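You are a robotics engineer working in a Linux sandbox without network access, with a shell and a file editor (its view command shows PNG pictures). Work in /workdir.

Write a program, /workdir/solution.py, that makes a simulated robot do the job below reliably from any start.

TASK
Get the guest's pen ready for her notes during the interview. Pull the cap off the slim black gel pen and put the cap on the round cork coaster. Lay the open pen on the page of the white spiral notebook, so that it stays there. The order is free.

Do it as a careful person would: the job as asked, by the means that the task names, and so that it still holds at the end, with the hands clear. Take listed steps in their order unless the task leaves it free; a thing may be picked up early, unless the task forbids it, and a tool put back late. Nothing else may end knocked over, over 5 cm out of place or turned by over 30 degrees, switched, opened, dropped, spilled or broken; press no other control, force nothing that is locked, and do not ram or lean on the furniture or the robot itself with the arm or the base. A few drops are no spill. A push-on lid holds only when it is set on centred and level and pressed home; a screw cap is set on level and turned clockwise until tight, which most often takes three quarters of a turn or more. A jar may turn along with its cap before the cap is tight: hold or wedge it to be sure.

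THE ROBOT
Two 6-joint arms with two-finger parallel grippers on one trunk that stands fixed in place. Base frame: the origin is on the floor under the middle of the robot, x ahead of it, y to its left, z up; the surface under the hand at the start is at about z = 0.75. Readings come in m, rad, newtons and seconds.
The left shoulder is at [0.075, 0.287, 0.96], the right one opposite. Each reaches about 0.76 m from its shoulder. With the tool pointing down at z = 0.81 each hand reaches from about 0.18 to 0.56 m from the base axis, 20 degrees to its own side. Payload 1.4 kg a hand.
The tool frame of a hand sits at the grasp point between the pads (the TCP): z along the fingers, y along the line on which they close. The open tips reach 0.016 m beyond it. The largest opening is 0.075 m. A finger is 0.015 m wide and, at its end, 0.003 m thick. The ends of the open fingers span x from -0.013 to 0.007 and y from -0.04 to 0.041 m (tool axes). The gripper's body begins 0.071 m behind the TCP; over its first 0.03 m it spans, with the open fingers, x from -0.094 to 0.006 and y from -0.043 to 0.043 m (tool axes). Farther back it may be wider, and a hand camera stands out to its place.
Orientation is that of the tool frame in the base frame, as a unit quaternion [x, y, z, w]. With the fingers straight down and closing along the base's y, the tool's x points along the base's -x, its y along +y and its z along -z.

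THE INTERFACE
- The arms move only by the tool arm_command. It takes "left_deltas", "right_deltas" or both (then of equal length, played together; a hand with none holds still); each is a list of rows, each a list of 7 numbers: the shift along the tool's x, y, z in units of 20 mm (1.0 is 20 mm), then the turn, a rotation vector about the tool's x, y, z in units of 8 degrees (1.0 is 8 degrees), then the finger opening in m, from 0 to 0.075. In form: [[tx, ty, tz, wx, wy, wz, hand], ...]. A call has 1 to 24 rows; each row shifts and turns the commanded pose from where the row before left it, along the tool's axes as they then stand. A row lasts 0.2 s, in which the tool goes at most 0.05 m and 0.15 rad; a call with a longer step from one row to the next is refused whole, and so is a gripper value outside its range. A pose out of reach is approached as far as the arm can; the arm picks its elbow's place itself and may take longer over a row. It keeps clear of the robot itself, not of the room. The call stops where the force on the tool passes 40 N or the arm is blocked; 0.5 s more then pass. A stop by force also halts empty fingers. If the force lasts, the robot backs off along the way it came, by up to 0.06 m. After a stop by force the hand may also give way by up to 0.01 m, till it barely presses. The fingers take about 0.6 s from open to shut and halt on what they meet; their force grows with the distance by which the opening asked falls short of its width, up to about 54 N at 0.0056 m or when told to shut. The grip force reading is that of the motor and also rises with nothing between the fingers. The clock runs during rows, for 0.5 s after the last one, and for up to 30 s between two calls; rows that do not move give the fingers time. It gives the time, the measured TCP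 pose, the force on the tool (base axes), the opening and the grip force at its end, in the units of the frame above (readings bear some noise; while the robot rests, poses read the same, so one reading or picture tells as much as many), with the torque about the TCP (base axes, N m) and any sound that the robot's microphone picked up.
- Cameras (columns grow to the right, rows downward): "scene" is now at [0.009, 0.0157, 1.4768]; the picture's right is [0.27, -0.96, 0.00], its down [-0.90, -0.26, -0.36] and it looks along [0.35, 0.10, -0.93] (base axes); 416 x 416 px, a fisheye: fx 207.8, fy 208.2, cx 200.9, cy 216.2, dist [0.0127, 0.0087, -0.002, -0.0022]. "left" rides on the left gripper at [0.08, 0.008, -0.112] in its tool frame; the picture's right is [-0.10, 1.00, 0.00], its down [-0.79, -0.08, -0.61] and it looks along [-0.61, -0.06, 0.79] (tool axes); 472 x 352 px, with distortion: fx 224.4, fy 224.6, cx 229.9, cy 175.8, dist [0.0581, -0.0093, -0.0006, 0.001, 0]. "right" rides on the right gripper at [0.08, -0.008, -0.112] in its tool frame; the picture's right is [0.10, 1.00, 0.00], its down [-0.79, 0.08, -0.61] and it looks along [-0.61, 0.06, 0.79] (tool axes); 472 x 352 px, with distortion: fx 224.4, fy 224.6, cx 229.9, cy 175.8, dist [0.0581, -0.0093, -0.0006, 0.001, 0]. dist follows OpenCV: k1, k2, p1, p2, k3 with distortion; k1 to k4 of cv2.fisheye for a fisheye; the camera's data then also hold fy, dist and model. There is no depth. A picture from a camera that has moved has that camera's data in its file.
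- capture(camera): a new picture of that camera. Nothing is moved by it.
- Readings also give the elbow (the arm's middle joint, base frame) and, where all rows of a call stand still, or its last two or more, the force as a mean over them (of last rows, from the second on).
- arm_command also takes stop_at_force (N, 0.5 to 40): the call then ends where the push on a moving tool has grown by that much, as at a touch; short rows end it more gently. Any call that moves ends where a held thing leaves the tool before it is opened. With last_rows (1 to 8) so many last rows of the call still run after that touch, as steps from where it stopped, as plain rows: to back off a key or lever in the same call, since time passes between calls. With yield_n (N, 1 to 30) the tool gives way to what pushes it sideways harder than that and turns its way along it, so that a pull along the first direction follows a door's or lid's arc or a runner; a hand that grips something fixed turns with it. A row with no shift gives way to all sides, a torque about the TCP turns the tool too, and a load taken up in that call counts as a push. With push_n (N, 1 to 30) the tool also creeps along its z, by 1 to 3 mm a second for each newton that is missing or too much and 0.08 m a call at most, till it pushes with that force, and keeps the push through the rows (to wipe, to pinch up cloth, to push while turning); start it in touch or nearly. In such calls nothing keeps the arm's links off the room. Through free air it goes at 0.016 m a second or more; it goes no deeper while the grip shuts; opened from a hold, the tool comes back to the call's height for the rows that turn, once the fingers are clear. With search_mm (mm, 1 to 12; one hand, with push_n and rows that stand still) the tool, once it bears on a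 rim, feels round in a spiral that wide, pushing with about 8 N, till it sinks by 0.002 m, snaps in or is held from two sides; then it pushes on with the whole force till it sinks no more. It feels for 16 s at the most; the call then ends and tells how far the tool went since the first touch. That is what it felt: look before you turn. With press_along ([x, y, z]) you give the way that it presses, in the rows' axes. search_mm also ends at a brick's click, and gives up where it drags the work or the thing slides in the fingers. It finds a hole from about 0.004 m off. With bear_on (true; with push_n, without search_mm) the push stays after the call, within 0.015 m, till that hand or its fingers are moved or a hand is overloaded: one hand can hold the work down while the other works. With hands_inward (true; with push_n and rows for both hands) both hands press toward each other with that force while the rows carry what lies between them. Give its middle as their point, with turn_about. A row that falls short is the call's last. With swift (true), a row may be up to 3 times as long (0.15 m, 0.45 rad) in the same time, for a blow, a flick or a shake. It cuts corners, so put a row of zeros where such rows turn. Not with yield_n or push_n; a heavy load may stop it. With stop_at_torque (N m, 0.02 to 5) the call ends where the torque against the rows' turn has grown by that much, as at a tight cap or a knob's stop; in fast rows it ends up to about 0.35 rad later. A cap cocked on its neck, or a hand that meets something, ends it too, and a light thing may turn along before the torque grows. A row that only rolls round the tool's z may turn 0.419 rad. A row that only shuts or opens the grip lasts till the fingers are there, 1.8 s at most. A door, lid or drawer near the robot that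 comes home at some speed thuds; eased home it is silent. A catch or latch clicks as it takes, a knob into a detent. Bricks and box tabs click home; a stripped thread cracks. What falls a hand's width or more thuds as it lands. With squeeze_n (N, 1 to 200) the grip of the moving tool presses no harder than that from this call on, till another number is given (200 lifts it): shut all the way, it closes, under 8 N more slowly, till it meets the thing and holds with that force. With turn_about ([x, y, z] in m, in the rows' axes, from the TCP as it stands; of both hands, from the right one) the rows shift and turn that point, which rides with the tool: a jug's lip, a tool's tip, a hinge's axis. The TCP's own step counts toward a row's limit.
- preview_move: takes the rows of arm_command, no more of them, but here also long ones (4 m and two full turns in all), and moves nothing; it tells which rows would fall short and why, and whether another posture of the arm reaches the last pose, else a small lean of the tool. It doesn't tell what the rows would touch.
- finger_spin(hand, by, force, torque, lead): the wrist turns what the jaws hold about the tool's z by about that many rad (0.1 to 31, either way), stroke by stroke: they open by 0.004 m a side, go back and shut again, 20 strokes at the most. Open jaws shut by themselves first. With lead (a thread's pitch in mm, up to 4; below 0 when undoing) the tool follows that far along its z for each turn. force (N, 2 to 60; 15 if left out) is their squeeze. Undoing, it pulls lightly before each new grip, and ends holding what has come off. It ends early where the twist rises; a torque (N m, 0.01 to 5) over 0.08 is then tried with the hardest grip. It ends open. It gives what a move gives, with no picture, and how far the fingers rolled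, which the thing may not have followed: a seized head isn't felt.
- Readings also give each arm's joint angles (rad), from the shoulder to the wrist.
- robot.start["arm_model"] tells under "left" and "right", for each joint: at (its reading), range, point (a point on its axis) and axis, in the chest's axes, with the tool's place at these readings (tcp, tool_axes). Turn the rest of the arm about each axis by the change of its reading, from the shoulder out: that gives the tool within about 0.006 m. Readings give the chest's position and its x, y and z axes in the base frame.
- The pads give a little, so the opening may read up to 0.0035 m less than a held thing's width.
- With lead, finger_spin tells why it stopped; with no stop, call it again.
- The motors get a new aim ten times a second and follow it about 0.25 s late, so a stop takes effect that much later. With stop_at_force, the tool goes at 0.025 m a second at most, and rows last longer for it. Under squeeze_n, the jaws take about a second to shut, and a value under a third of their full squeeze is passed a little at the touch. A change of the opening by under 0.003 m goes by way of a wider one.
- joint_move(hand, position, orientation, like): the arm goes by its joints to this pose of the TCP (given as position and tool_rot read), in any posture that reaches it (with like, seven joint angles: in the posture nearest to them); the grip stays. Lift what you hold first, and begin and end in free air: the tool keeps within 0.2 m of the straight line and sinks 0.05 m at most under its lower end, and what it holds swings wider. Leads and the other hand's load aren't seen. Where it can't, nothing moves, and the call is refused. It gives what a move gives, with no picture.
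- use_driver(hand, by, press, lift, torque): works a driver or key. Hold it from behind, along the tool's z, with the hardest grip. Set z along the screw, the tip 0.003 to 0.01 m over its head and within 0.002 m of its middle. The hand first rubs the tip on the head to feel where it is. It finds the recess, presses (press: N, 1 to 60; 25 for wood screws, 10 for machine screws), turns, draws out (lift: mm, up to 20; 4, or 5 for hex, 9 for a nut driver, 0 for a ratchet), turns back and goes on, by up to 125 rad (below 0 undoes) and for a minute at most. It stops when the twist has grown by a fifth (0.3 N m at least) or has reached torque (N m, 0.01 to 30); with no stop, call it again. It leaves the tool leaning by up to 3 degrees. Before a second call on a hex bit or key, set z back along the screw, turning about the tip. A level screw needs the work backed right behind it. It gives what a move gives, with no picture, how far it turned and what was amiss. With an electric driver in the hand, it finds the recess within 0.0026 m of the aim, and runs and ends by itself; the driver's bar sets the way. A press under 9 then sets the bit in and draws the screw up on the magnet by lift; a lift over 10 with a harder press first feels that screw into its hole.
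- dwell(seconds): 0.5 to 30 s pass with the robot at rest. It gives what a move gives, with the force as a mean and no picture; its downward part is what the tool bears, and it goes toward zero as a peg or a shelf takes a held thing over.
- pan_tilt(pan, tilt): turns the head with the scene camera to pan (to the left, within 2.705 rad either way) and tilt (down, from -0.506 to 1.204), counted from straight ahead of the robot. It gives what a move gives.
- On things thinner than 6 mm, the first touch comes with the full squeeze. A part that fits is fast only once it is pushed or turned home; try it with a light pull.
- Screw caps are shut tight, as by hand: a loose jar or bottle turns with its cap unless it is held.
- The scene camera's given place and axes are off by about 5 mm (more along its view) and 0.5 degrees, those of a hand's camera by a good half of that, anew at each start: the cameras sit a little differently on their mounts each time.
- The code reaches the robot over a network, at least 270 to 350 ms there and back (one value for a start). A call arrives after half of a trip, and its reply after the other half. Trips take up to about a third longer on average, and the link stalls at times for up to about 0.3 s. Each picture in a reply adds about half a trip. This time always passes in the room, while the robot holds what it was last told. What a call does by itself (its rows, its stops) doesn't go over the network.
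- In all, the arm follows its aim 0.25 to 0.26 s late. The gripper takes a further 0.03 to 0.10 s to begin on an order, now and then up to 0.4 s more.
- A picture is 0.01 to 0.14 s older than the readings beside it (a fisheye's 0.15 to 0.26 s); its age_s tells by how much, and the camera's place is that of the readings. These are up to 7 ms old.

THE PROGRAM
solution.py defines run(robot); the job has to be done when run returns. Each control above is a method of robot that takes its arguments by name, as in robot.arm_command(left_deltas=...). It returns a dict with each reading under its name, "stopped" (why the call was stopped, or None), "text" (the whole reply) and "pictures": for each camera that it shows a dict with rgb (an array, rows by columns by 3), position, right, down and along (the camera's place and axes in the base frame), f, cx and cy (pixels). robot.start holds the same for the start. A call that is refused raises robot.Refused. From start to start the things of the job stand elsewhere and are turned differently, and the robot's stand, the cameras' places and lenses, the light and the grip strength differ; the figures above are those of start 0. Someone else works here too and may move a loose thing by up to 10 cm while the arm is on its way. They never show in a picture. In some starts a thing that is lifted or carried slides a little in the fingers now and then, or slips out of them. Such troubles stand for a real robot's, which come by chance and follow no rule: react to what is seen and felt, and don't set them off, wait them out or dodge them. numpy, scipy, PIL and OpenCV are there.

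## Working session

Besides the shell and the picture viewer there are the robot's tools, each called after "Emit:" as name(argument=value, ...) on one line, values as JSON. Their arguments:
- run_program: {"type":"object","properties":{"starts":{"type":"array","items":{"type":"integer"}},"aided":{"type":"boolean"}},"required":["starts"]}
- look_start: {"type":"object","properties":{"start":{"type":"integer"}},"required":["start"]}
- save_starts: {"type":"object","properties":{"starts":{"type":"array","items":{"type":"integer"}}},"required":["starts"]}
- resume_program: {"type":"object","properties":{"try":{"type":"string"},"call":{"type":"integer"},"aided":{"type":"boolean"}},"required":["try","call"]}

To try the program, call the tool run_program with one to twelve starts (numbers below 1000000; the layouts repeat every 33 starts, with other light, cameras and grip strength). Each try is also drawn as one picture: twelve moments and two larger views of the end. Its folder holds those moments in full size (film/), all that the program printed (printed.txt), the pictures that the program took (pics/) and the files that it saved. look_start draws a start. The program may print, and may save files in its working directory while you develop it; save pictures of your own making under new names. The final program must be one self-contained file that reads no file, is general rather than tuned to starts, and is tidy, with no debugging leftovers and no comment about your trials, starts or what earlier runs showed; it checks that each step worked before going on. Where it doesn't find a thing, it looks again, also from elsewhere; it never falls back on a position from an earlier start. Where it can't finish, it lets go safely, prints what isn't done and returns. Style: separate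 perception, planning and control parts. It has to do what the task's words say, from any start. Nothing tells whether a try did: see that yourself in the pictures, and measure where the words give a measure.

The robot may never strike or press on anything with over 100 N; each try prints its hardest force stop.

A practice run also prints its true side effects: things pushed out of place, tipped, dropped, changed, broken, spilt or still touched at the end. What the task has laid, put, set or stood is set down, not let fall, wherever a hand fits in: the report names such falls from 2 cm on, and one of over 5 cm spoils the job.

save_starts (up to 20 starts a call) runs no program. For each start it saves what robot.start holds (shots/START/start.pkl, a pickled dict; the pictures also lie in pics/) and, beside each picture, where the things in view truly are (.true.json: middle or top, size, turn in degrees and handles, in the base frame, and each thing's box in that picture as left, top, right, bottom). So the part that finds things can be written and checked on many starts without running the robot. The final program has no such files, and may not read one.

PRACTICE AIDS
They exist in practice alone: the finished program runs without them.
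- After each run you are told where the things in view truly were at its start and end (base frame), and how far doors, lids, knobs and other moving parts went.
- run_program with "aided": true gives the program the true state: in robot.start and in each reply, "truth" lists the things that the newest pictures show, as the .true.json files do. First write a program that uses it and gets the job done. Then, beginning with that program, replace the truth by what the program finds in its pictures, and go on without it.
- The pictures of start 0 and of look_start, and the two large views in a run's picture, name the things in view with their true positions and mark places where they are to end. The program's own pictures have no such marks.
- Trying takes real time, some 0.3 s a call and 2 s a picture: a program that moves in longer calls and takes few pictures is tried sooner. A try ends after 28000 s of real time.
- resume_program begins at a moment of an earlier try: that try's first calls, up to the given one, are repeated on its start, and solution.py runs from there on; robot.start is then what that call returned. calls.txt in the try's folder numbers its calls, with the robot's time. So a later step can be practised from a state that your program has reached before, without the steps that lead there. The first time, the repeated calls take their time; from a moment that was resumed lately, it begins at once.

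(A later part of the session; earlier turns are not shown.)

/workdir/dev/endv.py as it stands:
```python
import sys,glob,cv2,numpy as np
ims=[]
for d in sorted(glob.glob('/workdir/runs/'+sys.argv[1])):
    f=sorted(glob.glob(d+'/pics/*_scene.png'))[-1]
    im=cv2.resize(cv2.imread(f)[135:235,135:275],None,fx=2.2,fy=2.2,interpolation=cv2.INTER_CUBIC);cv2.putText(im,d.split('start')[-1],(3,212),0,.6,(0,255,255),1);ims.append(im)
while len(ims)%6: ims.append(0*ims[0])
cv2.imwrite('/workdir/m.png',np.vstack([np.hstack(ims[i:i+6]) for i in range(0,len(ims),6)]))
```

View /workdir/m.png

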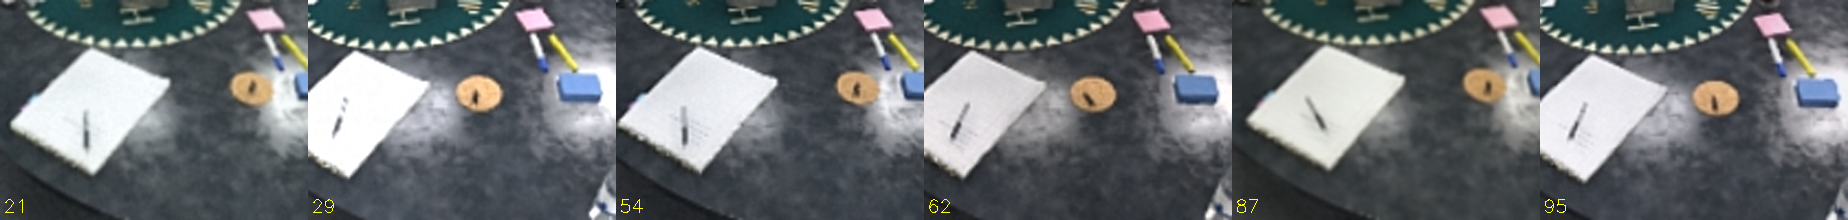

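Emit:
run_program(starts=[124,125,126,127,128,129,130,131,132,153,157,158])

```text
start 124: the program ran to its end; ended at 194 s after 84 calls; force stops 0; side effects: none; picture: runs/020_start124/film.png
truly, at the start (base frame, m): gel pen middle [0.52, -0.139, 0.755], turned -120.0 degrees; coaster middle [0.487, -0.265, 0.753], turned 82.0 degrees; spiral notebook middle [0.651, 0.027, 0.761], turned 45.0 degrees; lid middle [0.29, -0.43, 0.96], turned 20.0 degrees; water bottle middle [0.29, -0.43, 0.856], turned 20.0 degrees; pen cap middle [0.582, -0.176, 0.756], turned -120.0 degrees; tall glass middle [0.36, -0.53, 0.825], turned 0.0 degrees; sponge middle [0.6, -0.49, 0.766]
truly, at the end (base frame, m): gel pen middle [0.635, 0.011, 0.768], turned -119.0 degrees; coaster middle [0.488, -0.265, 0.753], turned 82.0 degrees; spiral notebook middle [0.651, 0.027, 0.761], turned 45.0 degrees; lid middle [0.29, -0.43, 0.96], turned 20.0 degrees; water bottle middle [0.29, -0.43, 0.856], turned 20.0 degrees; tall glass middle [0.36, -0.53, 0.825], turned 0.0 degrees; mug middle [0.37, -0.69, 0.797], turned -160.0 degrees; dial middle [0.52, -0.62, 0.798], turned to 0.0 degrees (shut 0.0, open 355.0); kitchen timer middle [0.52, -0.62, 0.767], turned 10.0 degrees; pen cap middle [0.48, -0.268, 0.762], turned -115.0 degrees; sponge middle [0.6, -0.49, 0.766]
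truly, parts that move: dial turns from 0 (shut) to 355 (open) degrees: 0 at the start, 0 to 0 on the way, 0 at the end; guest boom forearm turns from 0 (shut) to 45 (open) degrees: -0 at the start, -0 to -0 on the way, -0 at the end; guest boom arm turns from 0 (shut) to 45 (open) degrees: -0 at the start, -0 to -0 on the way, -0 at the end; guest shock mount turns from 0 (shut) to 20 (open) degrees: -0 at the start, -0 to -0 on the way, -0 at the end; guest microphone clamp slides from -2 (shut) to 3 (open) mm: -0 at the start, -0 to -0 on the way, -0 at the end; guest pop screen turns from 0 (shut) to 150 (open) degrees: -0 at the start, -0 to -0 on the way, -0 at the end
Done.

start 125: the program ran to its end; ended at 188 s after 84 calls; force stops 0; side effects: none; picture: runs/020_start125/film.png
truly, at the start (base frame, m): gel pen middle [0.52, -0.089, 0.755], turned -120.0 degrees; coaster middle [0.689, -0.241, 0.753], turned 20.0 degrees; spiral notebook middle [0.651, 0.077, 0.761], turned 45.0 degrees; water bottle middle [0.29, -0.38, 0.856], turned 20.0 degrees; pen cap middle [0.582, -0.126, 0.756], turned -120.0 degrees; sponge middle [0.6, -0.44, 0.766]; marker pen cap middle [0.693, -0.385, 0.759], turned 85.0 degrees
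truly, at the end (base frame, m): gel pen middle [0.643, 0.039, 0.768], turned -115.0 degrees; coaster middle [0.69, -0.246, 0.753], turned 20.0 degrees; spiral notebook middle [0.651, 0.077, 0.761], turned 45.0 degrees; lid middle [0.29, -0.38, 0.96], turned 20.0 degrees; water bottle middle [0.29, -0.38, 0.856], turned 20.0 degrees; tall glass middle [0.36, -0.48, 0.825], turned 0.0 degrees; mug middle [0.37, -0.64, 0.797], turned -160.0 degrees; dial middle [0.52, -0.57, 0.798], turned to 0.0 degrees (shut 0.0, open 355.0); kitchen timer middle [0.52, -0.57, 0.767], turned 10.0 degrees; sponge middle [0.6, -0.44, 0.766]
truly, parts that move: dial turns from 0 (shut) to 355 (open) degrees: 0 at the start, 0 to 0 on the way, 0 at the end; guest boom forearm turns from 0 (shut) to 45 (open) degrees: -0 at the start, -0 to -0 on the way, -0 at the end; guest boom arm turns from 0 (shut) to 45 (open) degrees: -0 at the start, -0 to -0 on the way, -0 at the end; guest shock mount turns from 0 (shut) to 20 (open) degrees: -0 at the start, -0 to -0 on the way, -0 at the end; guest microphone clamp slides from -2 (shut) to 3 (open) mm: -0 at the start, -0 to -0 on the way, -0 at the end; guest boom swivel turns from 0 (shut) to 40 (open) degrees: -0 at the start, -0 to -0 on the way, -0 at the end; guest pop screen turns from 0 (shut) to 150 (open) degrees: -0 at the start, -0 to -0 on the way, -0 at the end
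Done.

start 126: the program ran to its end; ended at 190 s after 84 calls; force stops 0; side effects: none; picture: runs/020_start126/film.png
truly, at the start (base frame, m): gel pen middle [0.52, -0.089, 0.755], turned -120.0 degrees; coaster middle [0.556, -0.237, 0.753], turned -169.0 degrees; spiral notebook middle [0.651, 0.077, 0.761], turned 45.0 degrees; lid middle [0.29, -0.38, 0.96], turned 20.0 degrees; water bottle middle [0.29, -0.38, 0.856], turned 20.0 degrees; pen cap middle [0.582, -0.126, 0.756], turned -120.0 degrees; tall glass middle [0.36, -0.48, 0.825], turned 0.0 degrees; sponge middle [0.6, -0.44, 0.766]; marker pen cap middle [0.693, -0.385, 0.759], turned 85.0 degrees; dial middle [0.52, -0.57, 0.798], turned to 0.0 degrees (shut 0.0, open 355.0); kitchen timer middle [0.52, -0.57, 0.767], turned 10.0 degrees
truly, at the end (base frame, m): gel pen middle [0.644, 0.087, 0.768], turned -115.0 degrees; coaster middle [0.557, -0.237, 0.753], turned -169.0 degrees; spiral notebook middle [0.651, 0.077, 0.761], turned 45.0 degrees; lid middle [0.29, -0.38, 0.96], turned 20.0 degrees; water bottle middle [0.29, -0.38, 0.856], turned 20.0 degrees; tall glass middle [0.36, -0.48, 0.825], turned 0.0 degrees; mug middle [0.37, -0.64, 0.797], turned -160.0 degrees; dial middle [0.52, -0.57, 0.798], turned to 0.0 degrees (shut 0.0, open 355.0); kitchen timer middle [0.52, -0.57, 0.767], turned 10.0 degrees; sponge middle [0.6, -0.44, 0.766]
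truly, parts that move: dial turns from 0 (shut) to 355 (open) degrees: 0 at the start, 0 to 0 on the way, 0 at the end; guest boom forearm turns from 0 (shut) to 45 (open) degrees: -0 at the start, -0 to -0 on the way, -0 at the end; guest boom arm turns from 0 (shut) to 45 (open) degrees: -0 at the start, -0 to -0 on the way, -0 at the end; guest shock mount turns from 0 (shut) to 20 (open) degrees: -0 at the start, -0 to -0 on the way, -0 at the end; guest microphone clamp slides from -2 (shut) to 3 (open) mm: -0 at the start, -0 to -0 on the way, -0 at the end; guest pop screen turns from 0 (shut) to 150 (open) degrees: -0 at the start, -0 to -0 on the way, -0 at the end
Done.

start 127: the program ran to its end; ended at 185 s after 85 calls; force stops 0; side effects: none; picture: runs/020_start127/film.png
truly, at the start (base frame, m): gel pen middle [0.47, -0.189, 0.755], turned -120.0 degrees; coaster middle [0.577, -0.383, 0.753], turned -12.0 degrees; spiral notebook middle [0.601, -0.023, 0.761], turned 45.0 degrees; lid middle [0.24, -0.48, 0.96], turned 20.0 degrees; water bottle middle [0.24, -0.48, 0.856], turned 20.0 degrees; pen cap middle [0.532, -0.226, 0.756], turned -120.0 degrees; tall glass middle [0.31, -0.58, 0.825], turned 0.0 degrees; sponge middle [0.55, -0.54, 0.766]; marker pen cap middle [0.643, -0.485, 0.759], turned 85.0 degrees
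truly, at the end (base frame, m): gel pen middle [0.59, -0.028, 0.768], turned -117.0 degrees; coaster middle [0.575, -0.388, 0.753], turned -12.0 degrees; spiral notebook middle [0.601, -0.023, 0.761], turned 45.0 degrees; lid middle [0.24, -0.48, 0.96], turned 20.0 degrees; water bottle middle [0.24, -0.48, 0.856], turned 20.0 degrees; tall glass middle [0.31, -0.58, 0.825], turned 0.0 degrees; mug middle [0.32, -0.74, 0.797], turned -160.0 degrees; dial middle [0.47, -0.67, 0.798], turned to 0.0 degrees (shut 0.0, open 355.0); kitchen timer middle [0.47, -0.67, 0.767], turned 10.0 degrees; sponge middle [0.55, -0.54, 0.766]; pen cap middle [0.582, -0.384, 0.762], turned -118.0 degrees; highlighter cap middle [0.634, -0.554, 0.759], turned 98.0 degrees; marker pen cap middle [0.643, -0.485, 0.759], turned 85.0 degrees
truly, parts that move: dial turns from 0 (shut) to 355 (open) degrees: 0 at the start, 0 to 0 on the way, 0 at the end; guest boom forearm turns from 0 (shut) to 45 (open) degrees: -0 at the start, -0 to -0 on the way, -0 at the end; guest boom arm turns from 0 (shut) to 45 (open) degrees: -0 at the start, -0 to -0 on the way, -0 at the end; guest shock mount turns from 0 (shut) to 20 (open) degrees: -0 at the start, -0 to -0 on the way, -0 at the end; guest microphone clamp slides from -2 (shut) to 3 (open) mm: -0 at the start, -0 to -0 on the way, -0 at the end; guest pop screen turns from 0 (shut) to 150 (open) degrees: -0 at the start, -0 to -0 on the way, -0 at the end
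Done.

start 128: the program ran to its end; ended at 251 s after 117 calls; force stops 0; side effects: none; picture: runs/020_start128/film.png
truly, at the start (base frame, m): gel pen middle [0.57, -0.089, 0.755], turned -120.0 degrees; coaster middle [0.685, -0.212, 0.753], turned -81.0 degrees; spiral notebook middle [0.701, 0.077, 0.761], turned 45.0 degrees; lid middle [0.34, -0.38, 0.96], turned 20.0 degrees; tall glass middle [0.41, -0.48, 0.825], turned 0.0 degrees; water bottle middle [0.34, -0.38, 0.856], turned 20.0 degrees; mug middle [0.42, -0.64, 0.797], turned -160.0 degrees; dial middle [0.57, -0.57, 0.798], turned to 0.0 degrees (shut 0.0, open 355.0); kitchen timer middle [0.57, -0.57, 0.767], turned 10.0 degrees; sponge middle [0.65, -0.44, 0.766]; pen cap middle [0.632, -0.126, 0.756], turned -120.0 degrees
truly, at the end (base frame, m): gel pen middle [0.661, 0.093, 0.768], turned -114.0 degrees; coaster middle [0.689, -0.214, 0.753], turned -81.0 degrees; spiral notebook middle [0.701, 0.077, 0.761], turned 45.0 degrees; lid middle [0.34, -0.38, 0.96], turned 20.0 degrees; water bottle middle [0.34, -0.38, 0.856], turned 20.0 degrees; tall glass middle [0.41, -0.48, 0.825], turned 0.0 degrees; mug middle [0.42, -0.64, 0.797], turned -160.0 degrees; dial middle [0.57, -0.57, 0.798], turned to 0.0 degrees (shut 0.0, open 355.0); kitchen timer middle [0.57, -0.57, 0.767], turned 10.0 degrees
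truly, parts that move: dial turns from 0 (shut) to 355 (open) degrees: 0 at the start, 0 to 0 on the way, 0 at the end; guest boom arm turns from 0 (shut) to 45 (open) degrees: -0 at the start, -0 to -0 on the way, -0 at the end; guest boom forearm turns from 0 (shut) to 45 (open) degrees: -0 at the start, -0 to -0 on the way, -0 at the end; guest shock mount turns from 0 (shut) to 20 (open) degrees: -0 at the start, -0 to -0 on the way, -0 at the end; guest microphone clamp slides from -2 (shut) to 3 (open) mm: -0 at the start, -0 to -0 on the way, -0 at the end; guest pop screen turns from 0 (shut) to 150 (open) degrees: -0 at the start, -0 to -0 on the way, -0 at the end
Setback: the right hand lost its hold.
Done.

start 129: the program ran to its end; ended at 195 s after 85 calls; force stops 0; side effects: none; picture: runs/020_start129/film.png
truly, at the start (base frame, m): gel pen middle [0.52, -0.089, 0.755], turned -120.0 degrees; coaster middle [0.671, -0.245, 0.753], turned 58.0 degrees; spiral notebook middle [0.651, 0.077, 0.761], turned 45.0 degrees; water bottle middle [0.29, -0.38, 0.856], turned 20.0 degrees; tall glass middle [0.36, -0.48, 0.825], turned 0.0 degrees; pen cap middle [0.582, -0.126, 0.756], turned -120.0 degrees; sponge middle [0.6, -0.44, 0.766]; dial middle [0.52, -0.57, 0.798], turned to 0.0 degrees (shut 0.0, open 355.0); marker pen cap middle [0.693, -0.385, 0.759], turned 85.0 degrees
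truly, at the end (base frame, m): gel pen middle [0.651, 0.075, 0.768], turned -116.0 degrees; coaster middle [0.668, -0.252, 0.753], turned 58.0 degrees; spiral notebook middle [0.651, 0.077, 0.761], turned 45.0 degrees; lid middle [0.29, -0.38, 0.96], turned 20.0 degrees; water bottle middle [0.29, -0.38, 0.856], turned 20.0 degrees; tall glass middle [0.36, -0.48, 0.825], turned 0.0 degrees; mug middle [0.37, -0.64, 0.797], turned -160.0 degrees; dial middle [0.52, -0.57, 0.798], turned to 0.0 degrees (shut 0.0, open 355.0); kitchen timer middle [0.52, -0.57, 0.767], turned 10.0 degrees; sponge middle [0.6, -0.44, 0.766]
truly, parts that move: dial turns from 0 (shut) to 355 (open) degrees: 0 at the start, 0 to 0 on the way, 0 at the end; guest boom forearm turns from 0 (shut) to 45 (open) degrees: -0 at the start, -0 to -0 on the way, -0 at the end; guest boom arm turns from 0 (shut) to 45 (open) degrees: -0 at the start, -0 to -0 on the way, -0 at the end; guest shock mount turns from 0 (shut) to 20 (open) degrees: -0 at the start, -0 to -0 on the way, -0 at the end; guest microphone clamp slides from -2 (shut) to 3 (open) mm: -0 at the start, -0 to -0 on the way, -0 at the end; guest pop screen turns from 0 (shut) to 150 (open) degrees: -0 at the start, -0 to -0 on the way, -0 at the end
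Done.

start 130: the program ran to its end; ended at 189 s after 83 calls; force stops 0; side effects: none; picture: runs/020_start130/film.png
truly, at the start (base frame, m): gel pen middle [0.47, -0.139, 0.755], turned -120.0 degrees; coaster middle [0.571, -0.275, 0.753], turned -77.0 degrees; spiral notebook middle [0.601, 0.027, 0.761], turned 45.0 degrees; lid middle [0.24, -0.43, 0.96], turned 20.0 degrees; tall glass middle [0.31, -0.53, 0.825], turned 0.0 degrees; water bottle middle [0.24, -0.43, 0.856], turned 20.0 degrees; mug middle [0.32, -0.69, 0.797], turned -160.0 degrees; dial middle [0.47, -0.62, 0.798], turned to 0.0 degrees (shut 0.0, open 355.0); kitchen timer middle [0.47, -0.62, 0.767], turned 10.0 degrees; sponge middle [0.55, -0.49, 0.766]; highlighter cap middle [0.634, -0.504, 0.759], turned 98.0 degrees; marker pen cap middle [0.643, -0.435, 0.759], turned 85.0 degrees; pen cap middle [0.532, -0.176, 0.756], turned -120.0 degrees
truly, at the end (base frame, m): gel pen middle [0.603, 0.024, 0.768], turned -113.0 degrees; coaster middle [0.57, -0.276, 0.753], turned -77.0 degrees; spiral notebook middle [0.601, 0.027, 0.761], turned 45.0 degrees; lid middle [0.24, -0.43, 0.96], turned 20.0 degrees; water bottle middle [0.24, -0.43, 0.856], turned 20.0 degrees; tall glass middle [0.31, -0.53, 0.825], turned 0.0 degrees; mug middle [0.32, -0.69, 0.797], turned -160.0 degrees; dial middle [0.47, -0.62, 0.798], turned to 0.0 degrees (shut 0.0, open 355.0); kitchen timer middle [0.47, -0.62, 0.767], turned 10.0 degrees; sponge middle [0.55, -0.49, 0.766]; highlighter cap middle [0.634, -0.504, 0.759], turned 98.0 degrees; marker pen cap middle [0.643, -0.435, 0.759], turned 85.0 degrees
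truly, parts that move: dial turns from 0 (shut) to 355 (open) degrees: 0 at the start, 0 to 0 on the way, 0 at the end; guest boom forearm turns from 0 (shut) to 45 (open) degrees: -0 at the start, -0 to -0 on the way, -0 at the end; guest boom arm turns from 0 (shut) to 45 (open) degrees: -0 at the start, -0 to -0 on the way, -0 at the end; guest shock mount turns from 0 (shut) to 20 (open) degrees: -0 at the start, -0 to -0 on the way, -0 at the end; guest microphone clamp slides from -2 (shut) to 3 (open) mm: -0 at the start, -0 to -0 on the way, -0 at the end; guest pop screen turns from 0 (shut) to 150 (open) degrees: -0 at the start, -0 to -0 on the way, -0 at the end
Done.

start 131: the program ran to its end; ended at 184 s after 82 calls; force stops 0; side effects: none; picture: runs/020_start131/film.png
truly, at the start (base frame, m): gel pen middle [0.52, -0.189, 0.755], turned -120.0 degrees; coaster middle [0.649, -0.373, 0.753], turned -177.0 degrees; spiral notebook middle [0.651, -0.023, 0.761], turned 45.0 degrees; water bottle middle [0.29, -0.48, 0.856], turned 20.0 degrees; pen cap middle [0.582, -0.226, 0.756], turned -120.0 degrees; tall glass middle [0.36, -0.58, 0.825], turned 0.0 degrees
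truly, at the end (base frame, m): gel pen middle [0.628, -0.011, 0.768], turned -120.0 degrees; coaster middle [0.649, -0.378, 0.753], turned -176.0 degrees; spiral notebook middle [0.651, -0.023, 0.761], turned 45.0 degrees; lid middle [0.29, -0.48, 0.96], turned 20.0 degrees; water bottle middle [0.29, -0.48, 0.856], turned 20.0 degrees; tall glass middle [0.36, -0.58, 0.825], turned 0.0 degrees; mug middle [0.37, -0.74, 0.797], turned -160.0 degrees; dial middle [0.52, -0.67, 0.798], turned to 0.0 degrees (shut 0.0, open 355.0); kitchen timer middle [0.52, -0.67, 0.767], turned 10.0 degrees; sponge middle [0.6, -0.54, 0.766]
truly, parts that move: dial turns from 0 (shut) to 355 (open) degrees: 0 at the start, 0 to 0 on the way, 0 at the end; guest boom forearm turns from 0 (shut) to 45 (open) degrees: -0 at the start, -0 to -0 on the way, -0 at the end; guest boom arm turns from 0 (shut) to 45 (open) degrees: -0 at the start, -0 to -0 on the way, -0 at the end; guest shock mount turns from 0 (shut) to 20 (open) degrees: -0 at the start, -0 to -0 on the way, -0 at the end; guest microphone clamp slides from -2 (shut) to 3 (open) mm: -0 at the start, -0 to -0 on the way, -0 at the end; guest pop screen turns from 0 (shut) to 150 (open) degrees: -0 at the start, -0 to -0 on the way, -0 at the end
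Done.

start 132: the program ran to its end; ended at 193 s after 86 calls; force stops 0; side effects: none; picture: runs/020_start132/film.png
truly, at the start (base frame, m): gel pen middle [0.52, -0.089, 0.755], turned -120.0 degrees; coaster middle [0.545, -0.235, 0.753], turned 139.0 degrees; spiral notebook middle [0.651, 0.077, 0.761], turned 45.0 degrees; lid middle [0.29, -0.38, 0.96], turned 20.0 degrees; water bottle middle [0.29, -0.38, 0.856], turned 20.0 degrees; pen cap middle [0.582, -0.126, 0.756], turned -120.0 degrees; tall glass middle [0.36, -0.48, 0.825], turned 0.0 degrees
truly, at the end (base frame, m): gel pen middle [0.639, 0.083, 0.768], turned -116.0 degrees; coaster middle [0.547, -0.235, 0.753], turned 139.0 degrees; spiral notebook middle [0.651, 0.077, 0.761], turned 45.0 degrees; lid middle [0.29, -0.38, 0.96], turned 20.0 degrees; water bottle middle [0.29, -0.38, 0.856], turned 20.0 degrees; tall glass middle [0.36, -0.48, 0.825], turned 0.0 degrees; mug middle [0.37, -0.64, 0.797], turned -160.0 degrees; dial middle [0.52, -0.57, 0.798], turned to 0.0 degrees (shut 0.0, open 355.0); kitchen timer middle [0.52, -0.57, 0.767], turned 10.0 degrees; sponge middle [0.6, -0.44, 0.766]
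truly, parts that move: dial turns from 0 (shut) to 355 (open) degrees: 0 at the start, 0 to 0 on the way, 0 at the end; guest boom forearm turns from 0 (shut) to 45 (open) degrees: -0 at the start, -0 to -0 on the way, -0 at the end; guest boom arm turns from 0 (shut) to 45 (open) degrees: -0 at the start, -0 to -0 on the way, -0 at the end; guest shock mount turns from 0 (shut) to 20 (open) degrees: -0 at the start, -0 to -0 on the way, -0 at the end; guest microphone clamp slides from -2 (shut) to 3 (open) mm: -0 at the start, -0 to -0 on the way, -0 at the end; guest pop screen turns from 0 (shut) to 150 (open) degrees: -0 at the start, -0 to -0 on the way, -0 at the end
Done.

start 153: the program ran to its end; ended at 187 s after 82 calls; force stops 0; side effects: none; picture: runs/020_start153/film.png
truly, at the start (base frame, m): gel pen middle [0.57, -0.189, 0.755], turned -120.0 degrees; coaster middle [0.678, -0.39, 0.753], turned 7.0 degrees; spiral notebook middle [0.701, -0.023, 0.761], turned 45.0 degrees; lid middle [0.34, -0.48, 0.96], turned 20.0 degrees; water bottle middle [0.34, -0.48, 0.856], turned 20.0 degrees; tall glass middle [0.41, -0.58, 0.825], turned 0.0 degrees; mug middle [0.42, -0.74, 0.797], turned -160.0 degrees; dial middle [0.57, -0.67, 0.798], turned to 0.0 degrees (shut 0.0, open 355.0); kitchen timer middle [0.57, -0.67, 0.767], turned 10.0 degrees
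truly, at the end (base frame, m): gel pen middle [0.613, -0.016, 0.768], turned -125.0 degrees; coaster middle [0.682, -0.391, 0.753], turned 6.0 degrees; spiral notebook middle [0.701, -0.023, 0.761], turned 45.0 degrees; lid middle [0.34, -0.48, 0.96], turned 20.0 degrees; water bottle middle [0.34, -0.48, 0.856], turned 20.0 degrees; tall glass middle [0.41, -0.58, 0.825], turned 0.0 degrees; mug middle [0.42, -0.74, 0.797], turned -160.0 degrees; dial middle [0.57, -0.67, 0.798], turned to 0.0 degrees (shut 0.0, open 355.0); kitchen timer middle [0.57, -0.67, 0.767], turned 10.0 degrees
truly, parts that move: dial turns from 0 (shut) to 355 (open) degrees: 0 at the start, 0 to 0 on the way, 0 at the end; guest boom forearm turns from 0 (shut) to 45 (open) degrees: -0 at the start, -0 to -0 on the way, -0 at the end; guest boom arm turns from 0 (shut) to 45 (open) degrees: -0 at the start, -0 to -0 on the way, -0 at the end; guest shock mount turns from 0 (shut) to 20 (open) degrees: -0 at the start, -0 to -0 on the way, -0 at the end; guest microphone clamp slides from -2 (shut) to 3 (open) mm: -0 at the start, -0 to -0 on the way, -0 at the end; guest pop screen turns from 0 (shut) to 150 (open) degrees: -0 at the start, -0 to -0 on the way, -0 at the end
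Done.

start 157: the program ran to its end; ended at 194 s after 88 calls; force stops 0; side effects: none; picture: runs/020_start157/film.png
truly, at the start (base frame, m): gel pen middle [0.52, -0.139, 0.755], turned -120.0 degrees; coaster middle [0.487, -0.265, 0.753], turned 82.0 degrees; spiral notebook middle [0.651, 0.027, 0.761], turned 45.0 degrees; lid middle [0.29, -0.43, 0.96], turned 20.0 degrees; water bottle middle [0.29, -0.43, 0.856], turned 20.0 degrees; tall glass middle [0.36, -0.53, 0.825], turned 0.0 degrees; mug middle [0.37, -0.69, 0.797], turned -160.0 degrees; dial middle [0.52, -0.62, 0.798], turned to 0.0 degrees (shut 0.0, open 355.0); kitchen timer middle [0.52, -0.62, 0.767], turned 10.0 degrees; sponge middle [0.6, -0.49, 0.766]
truly, at the end (base frame, m): gel pen middle [0.624, 0.019, 0.768], turned -118.0 degrees; coaster middle [0.487, -0.265, 0.753], turned 82.0 degrees; spiral notebook middle [0.651, 0.027, 0.761], turned 45.0 degrees; lid middle [0.29, -0.43, 0.96], turned 20.0 degrees; water bottle middle [0.29, -0.43, 0.856], turned 20.0 degrees; tall glass middle [0.36, -0.53, 0.825], turned 0.0 degrees; mug middle [0.37, -0.69, 0.797], turned -160.0 degrees; dial middle [0.52, -0.62, 0.798], turned to 0.0 degrees (shut 0.0, open 355.0); kitchen timer middle [0.52, -0.62, 0.767], turned 10.0 degrees; pen cap middle [0.5, -0.273, 0.763], turned -114.0 degrees; sponge middle [0.6, -0.49, 0.766]
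truly, parts that move: dial turns from 0 (shut) to 355 (open) degrees: 0 at the start, 0 to 0 on the way, 0 at the end; guest boom forearm turns from 0 (shut) to 45 (open) degrees: -0 at the start, -0 to -0 on the way, -0 at the end; guest boom arm turns from 0 (shut) to 45 (open) degrees: -0 at the start, -0 to -0 on the way, -0 at the end; guest shock mount turns from 0 (shut) to 20 (open) degrees: -0 at the start, -0 to -0 on the way, -0 at the end; guest microphone clamp slides from -2 (shut) to 3 (open) mm: -0 at the start, -0 to -0 on the way, -0 at the end; guest pop screen turns from 0 (shut) to 150 (open) degrees: -0 at the start, -0 to -0 on the way, -0 at the end
Done.

start 158: the program ran to its end; ended at 178 s after 79 calls; force stops 0; side effects: none; picture: runs/020_start158/film.png
truly, at the start (base frame, m): gel pen middle [0.52, -0.089, 0.755], turned -120.0 degrees; coaster middle [0.689, -0.241, 0.753], turned 20.0 degrees; spiral notebook middle [0.651, 0.077, 0.761], turned 45.0 degrees; lid middle [0.29, -0.38, 0.96], turned 20.0 degrees; water bottle middle [0.29, -0.38, 0.856], turned 20.0 degrees; pen cap middle [0.582, -0.126, 0.756], turned -120.0 degrees; tall glass middle [0.36, -0.48, 0.825], turned 0.0 degrees
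truly, at the end (base frame, m): gel pen middle [0.645, 0.087, 0.768], turned -115.0 degrees; coaster middle [0.689, -0.241, 0.753], turned 19.0 degrees; spiral notebook middle [0.651, 0.077, 0.761], turned 45.0 degrees; lid middle [0.29, -0.38, 0.96], turned 20.0 degrees; water bottle middle [0.29, -0.38, 0.856], turned 20.0 degrees; tall glass middle [0.36, -0.48, 0.825], turned 0.0 degrees; mug middle [0.37, -0.64, 0.797], turned -160.0 degrees; dial middle [0.52, -0.57, 0.798], turned to 0.0 degrees (shut 0.0, open 355.0); kitchen timer middle [0.52, -0.57, 0.767], turned 10.0 degrees; sponge middle [0.6, -0.44, 0.766]
truly, parts that move: guest pop screen turns from 0 (shut) to 150 (open) degrees: -0 at the start, -0 to -0 on the way, -0 at the end; dial turns from 0 (shut) to 355 (open) degrees: 0 at the start, 0 to 0 on the way, 0 at the end; guest boom forearm turns from 0 (shut) to 45 (open) degrees: -0 at the start, -0 to -0 on the way, -0 at the end; guest boom arm turns from 0 (shut) to 45 (open) degrees: -0 at the start, -0 to -0 on the way, -0 at the end; guest shock mount turns from 0 (shut) to 20 (open) degrees: -0 at the start, -0 to -0 on the way, -0 at the end; guest microphone clamp slides from -2 (shut) to 3 (open) mm: -0 at the start, -0 to -0 on the way, -0 at the end; guest boom swivel turns from 0 (shut) to 40 (open) degrees: -0 at the start, -0 to -0 on the way, -0 at the end
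Done.
```

```bash
cd /workdir; sed -i 's/\[135:235,135:275\]/[130:245,115:275]/; s/fx=2.2,fy=2.2/fx=1.95,fy=1.95/' dev/endv.py; python dev/endv.py '020*'
```

```text
(no output)
```

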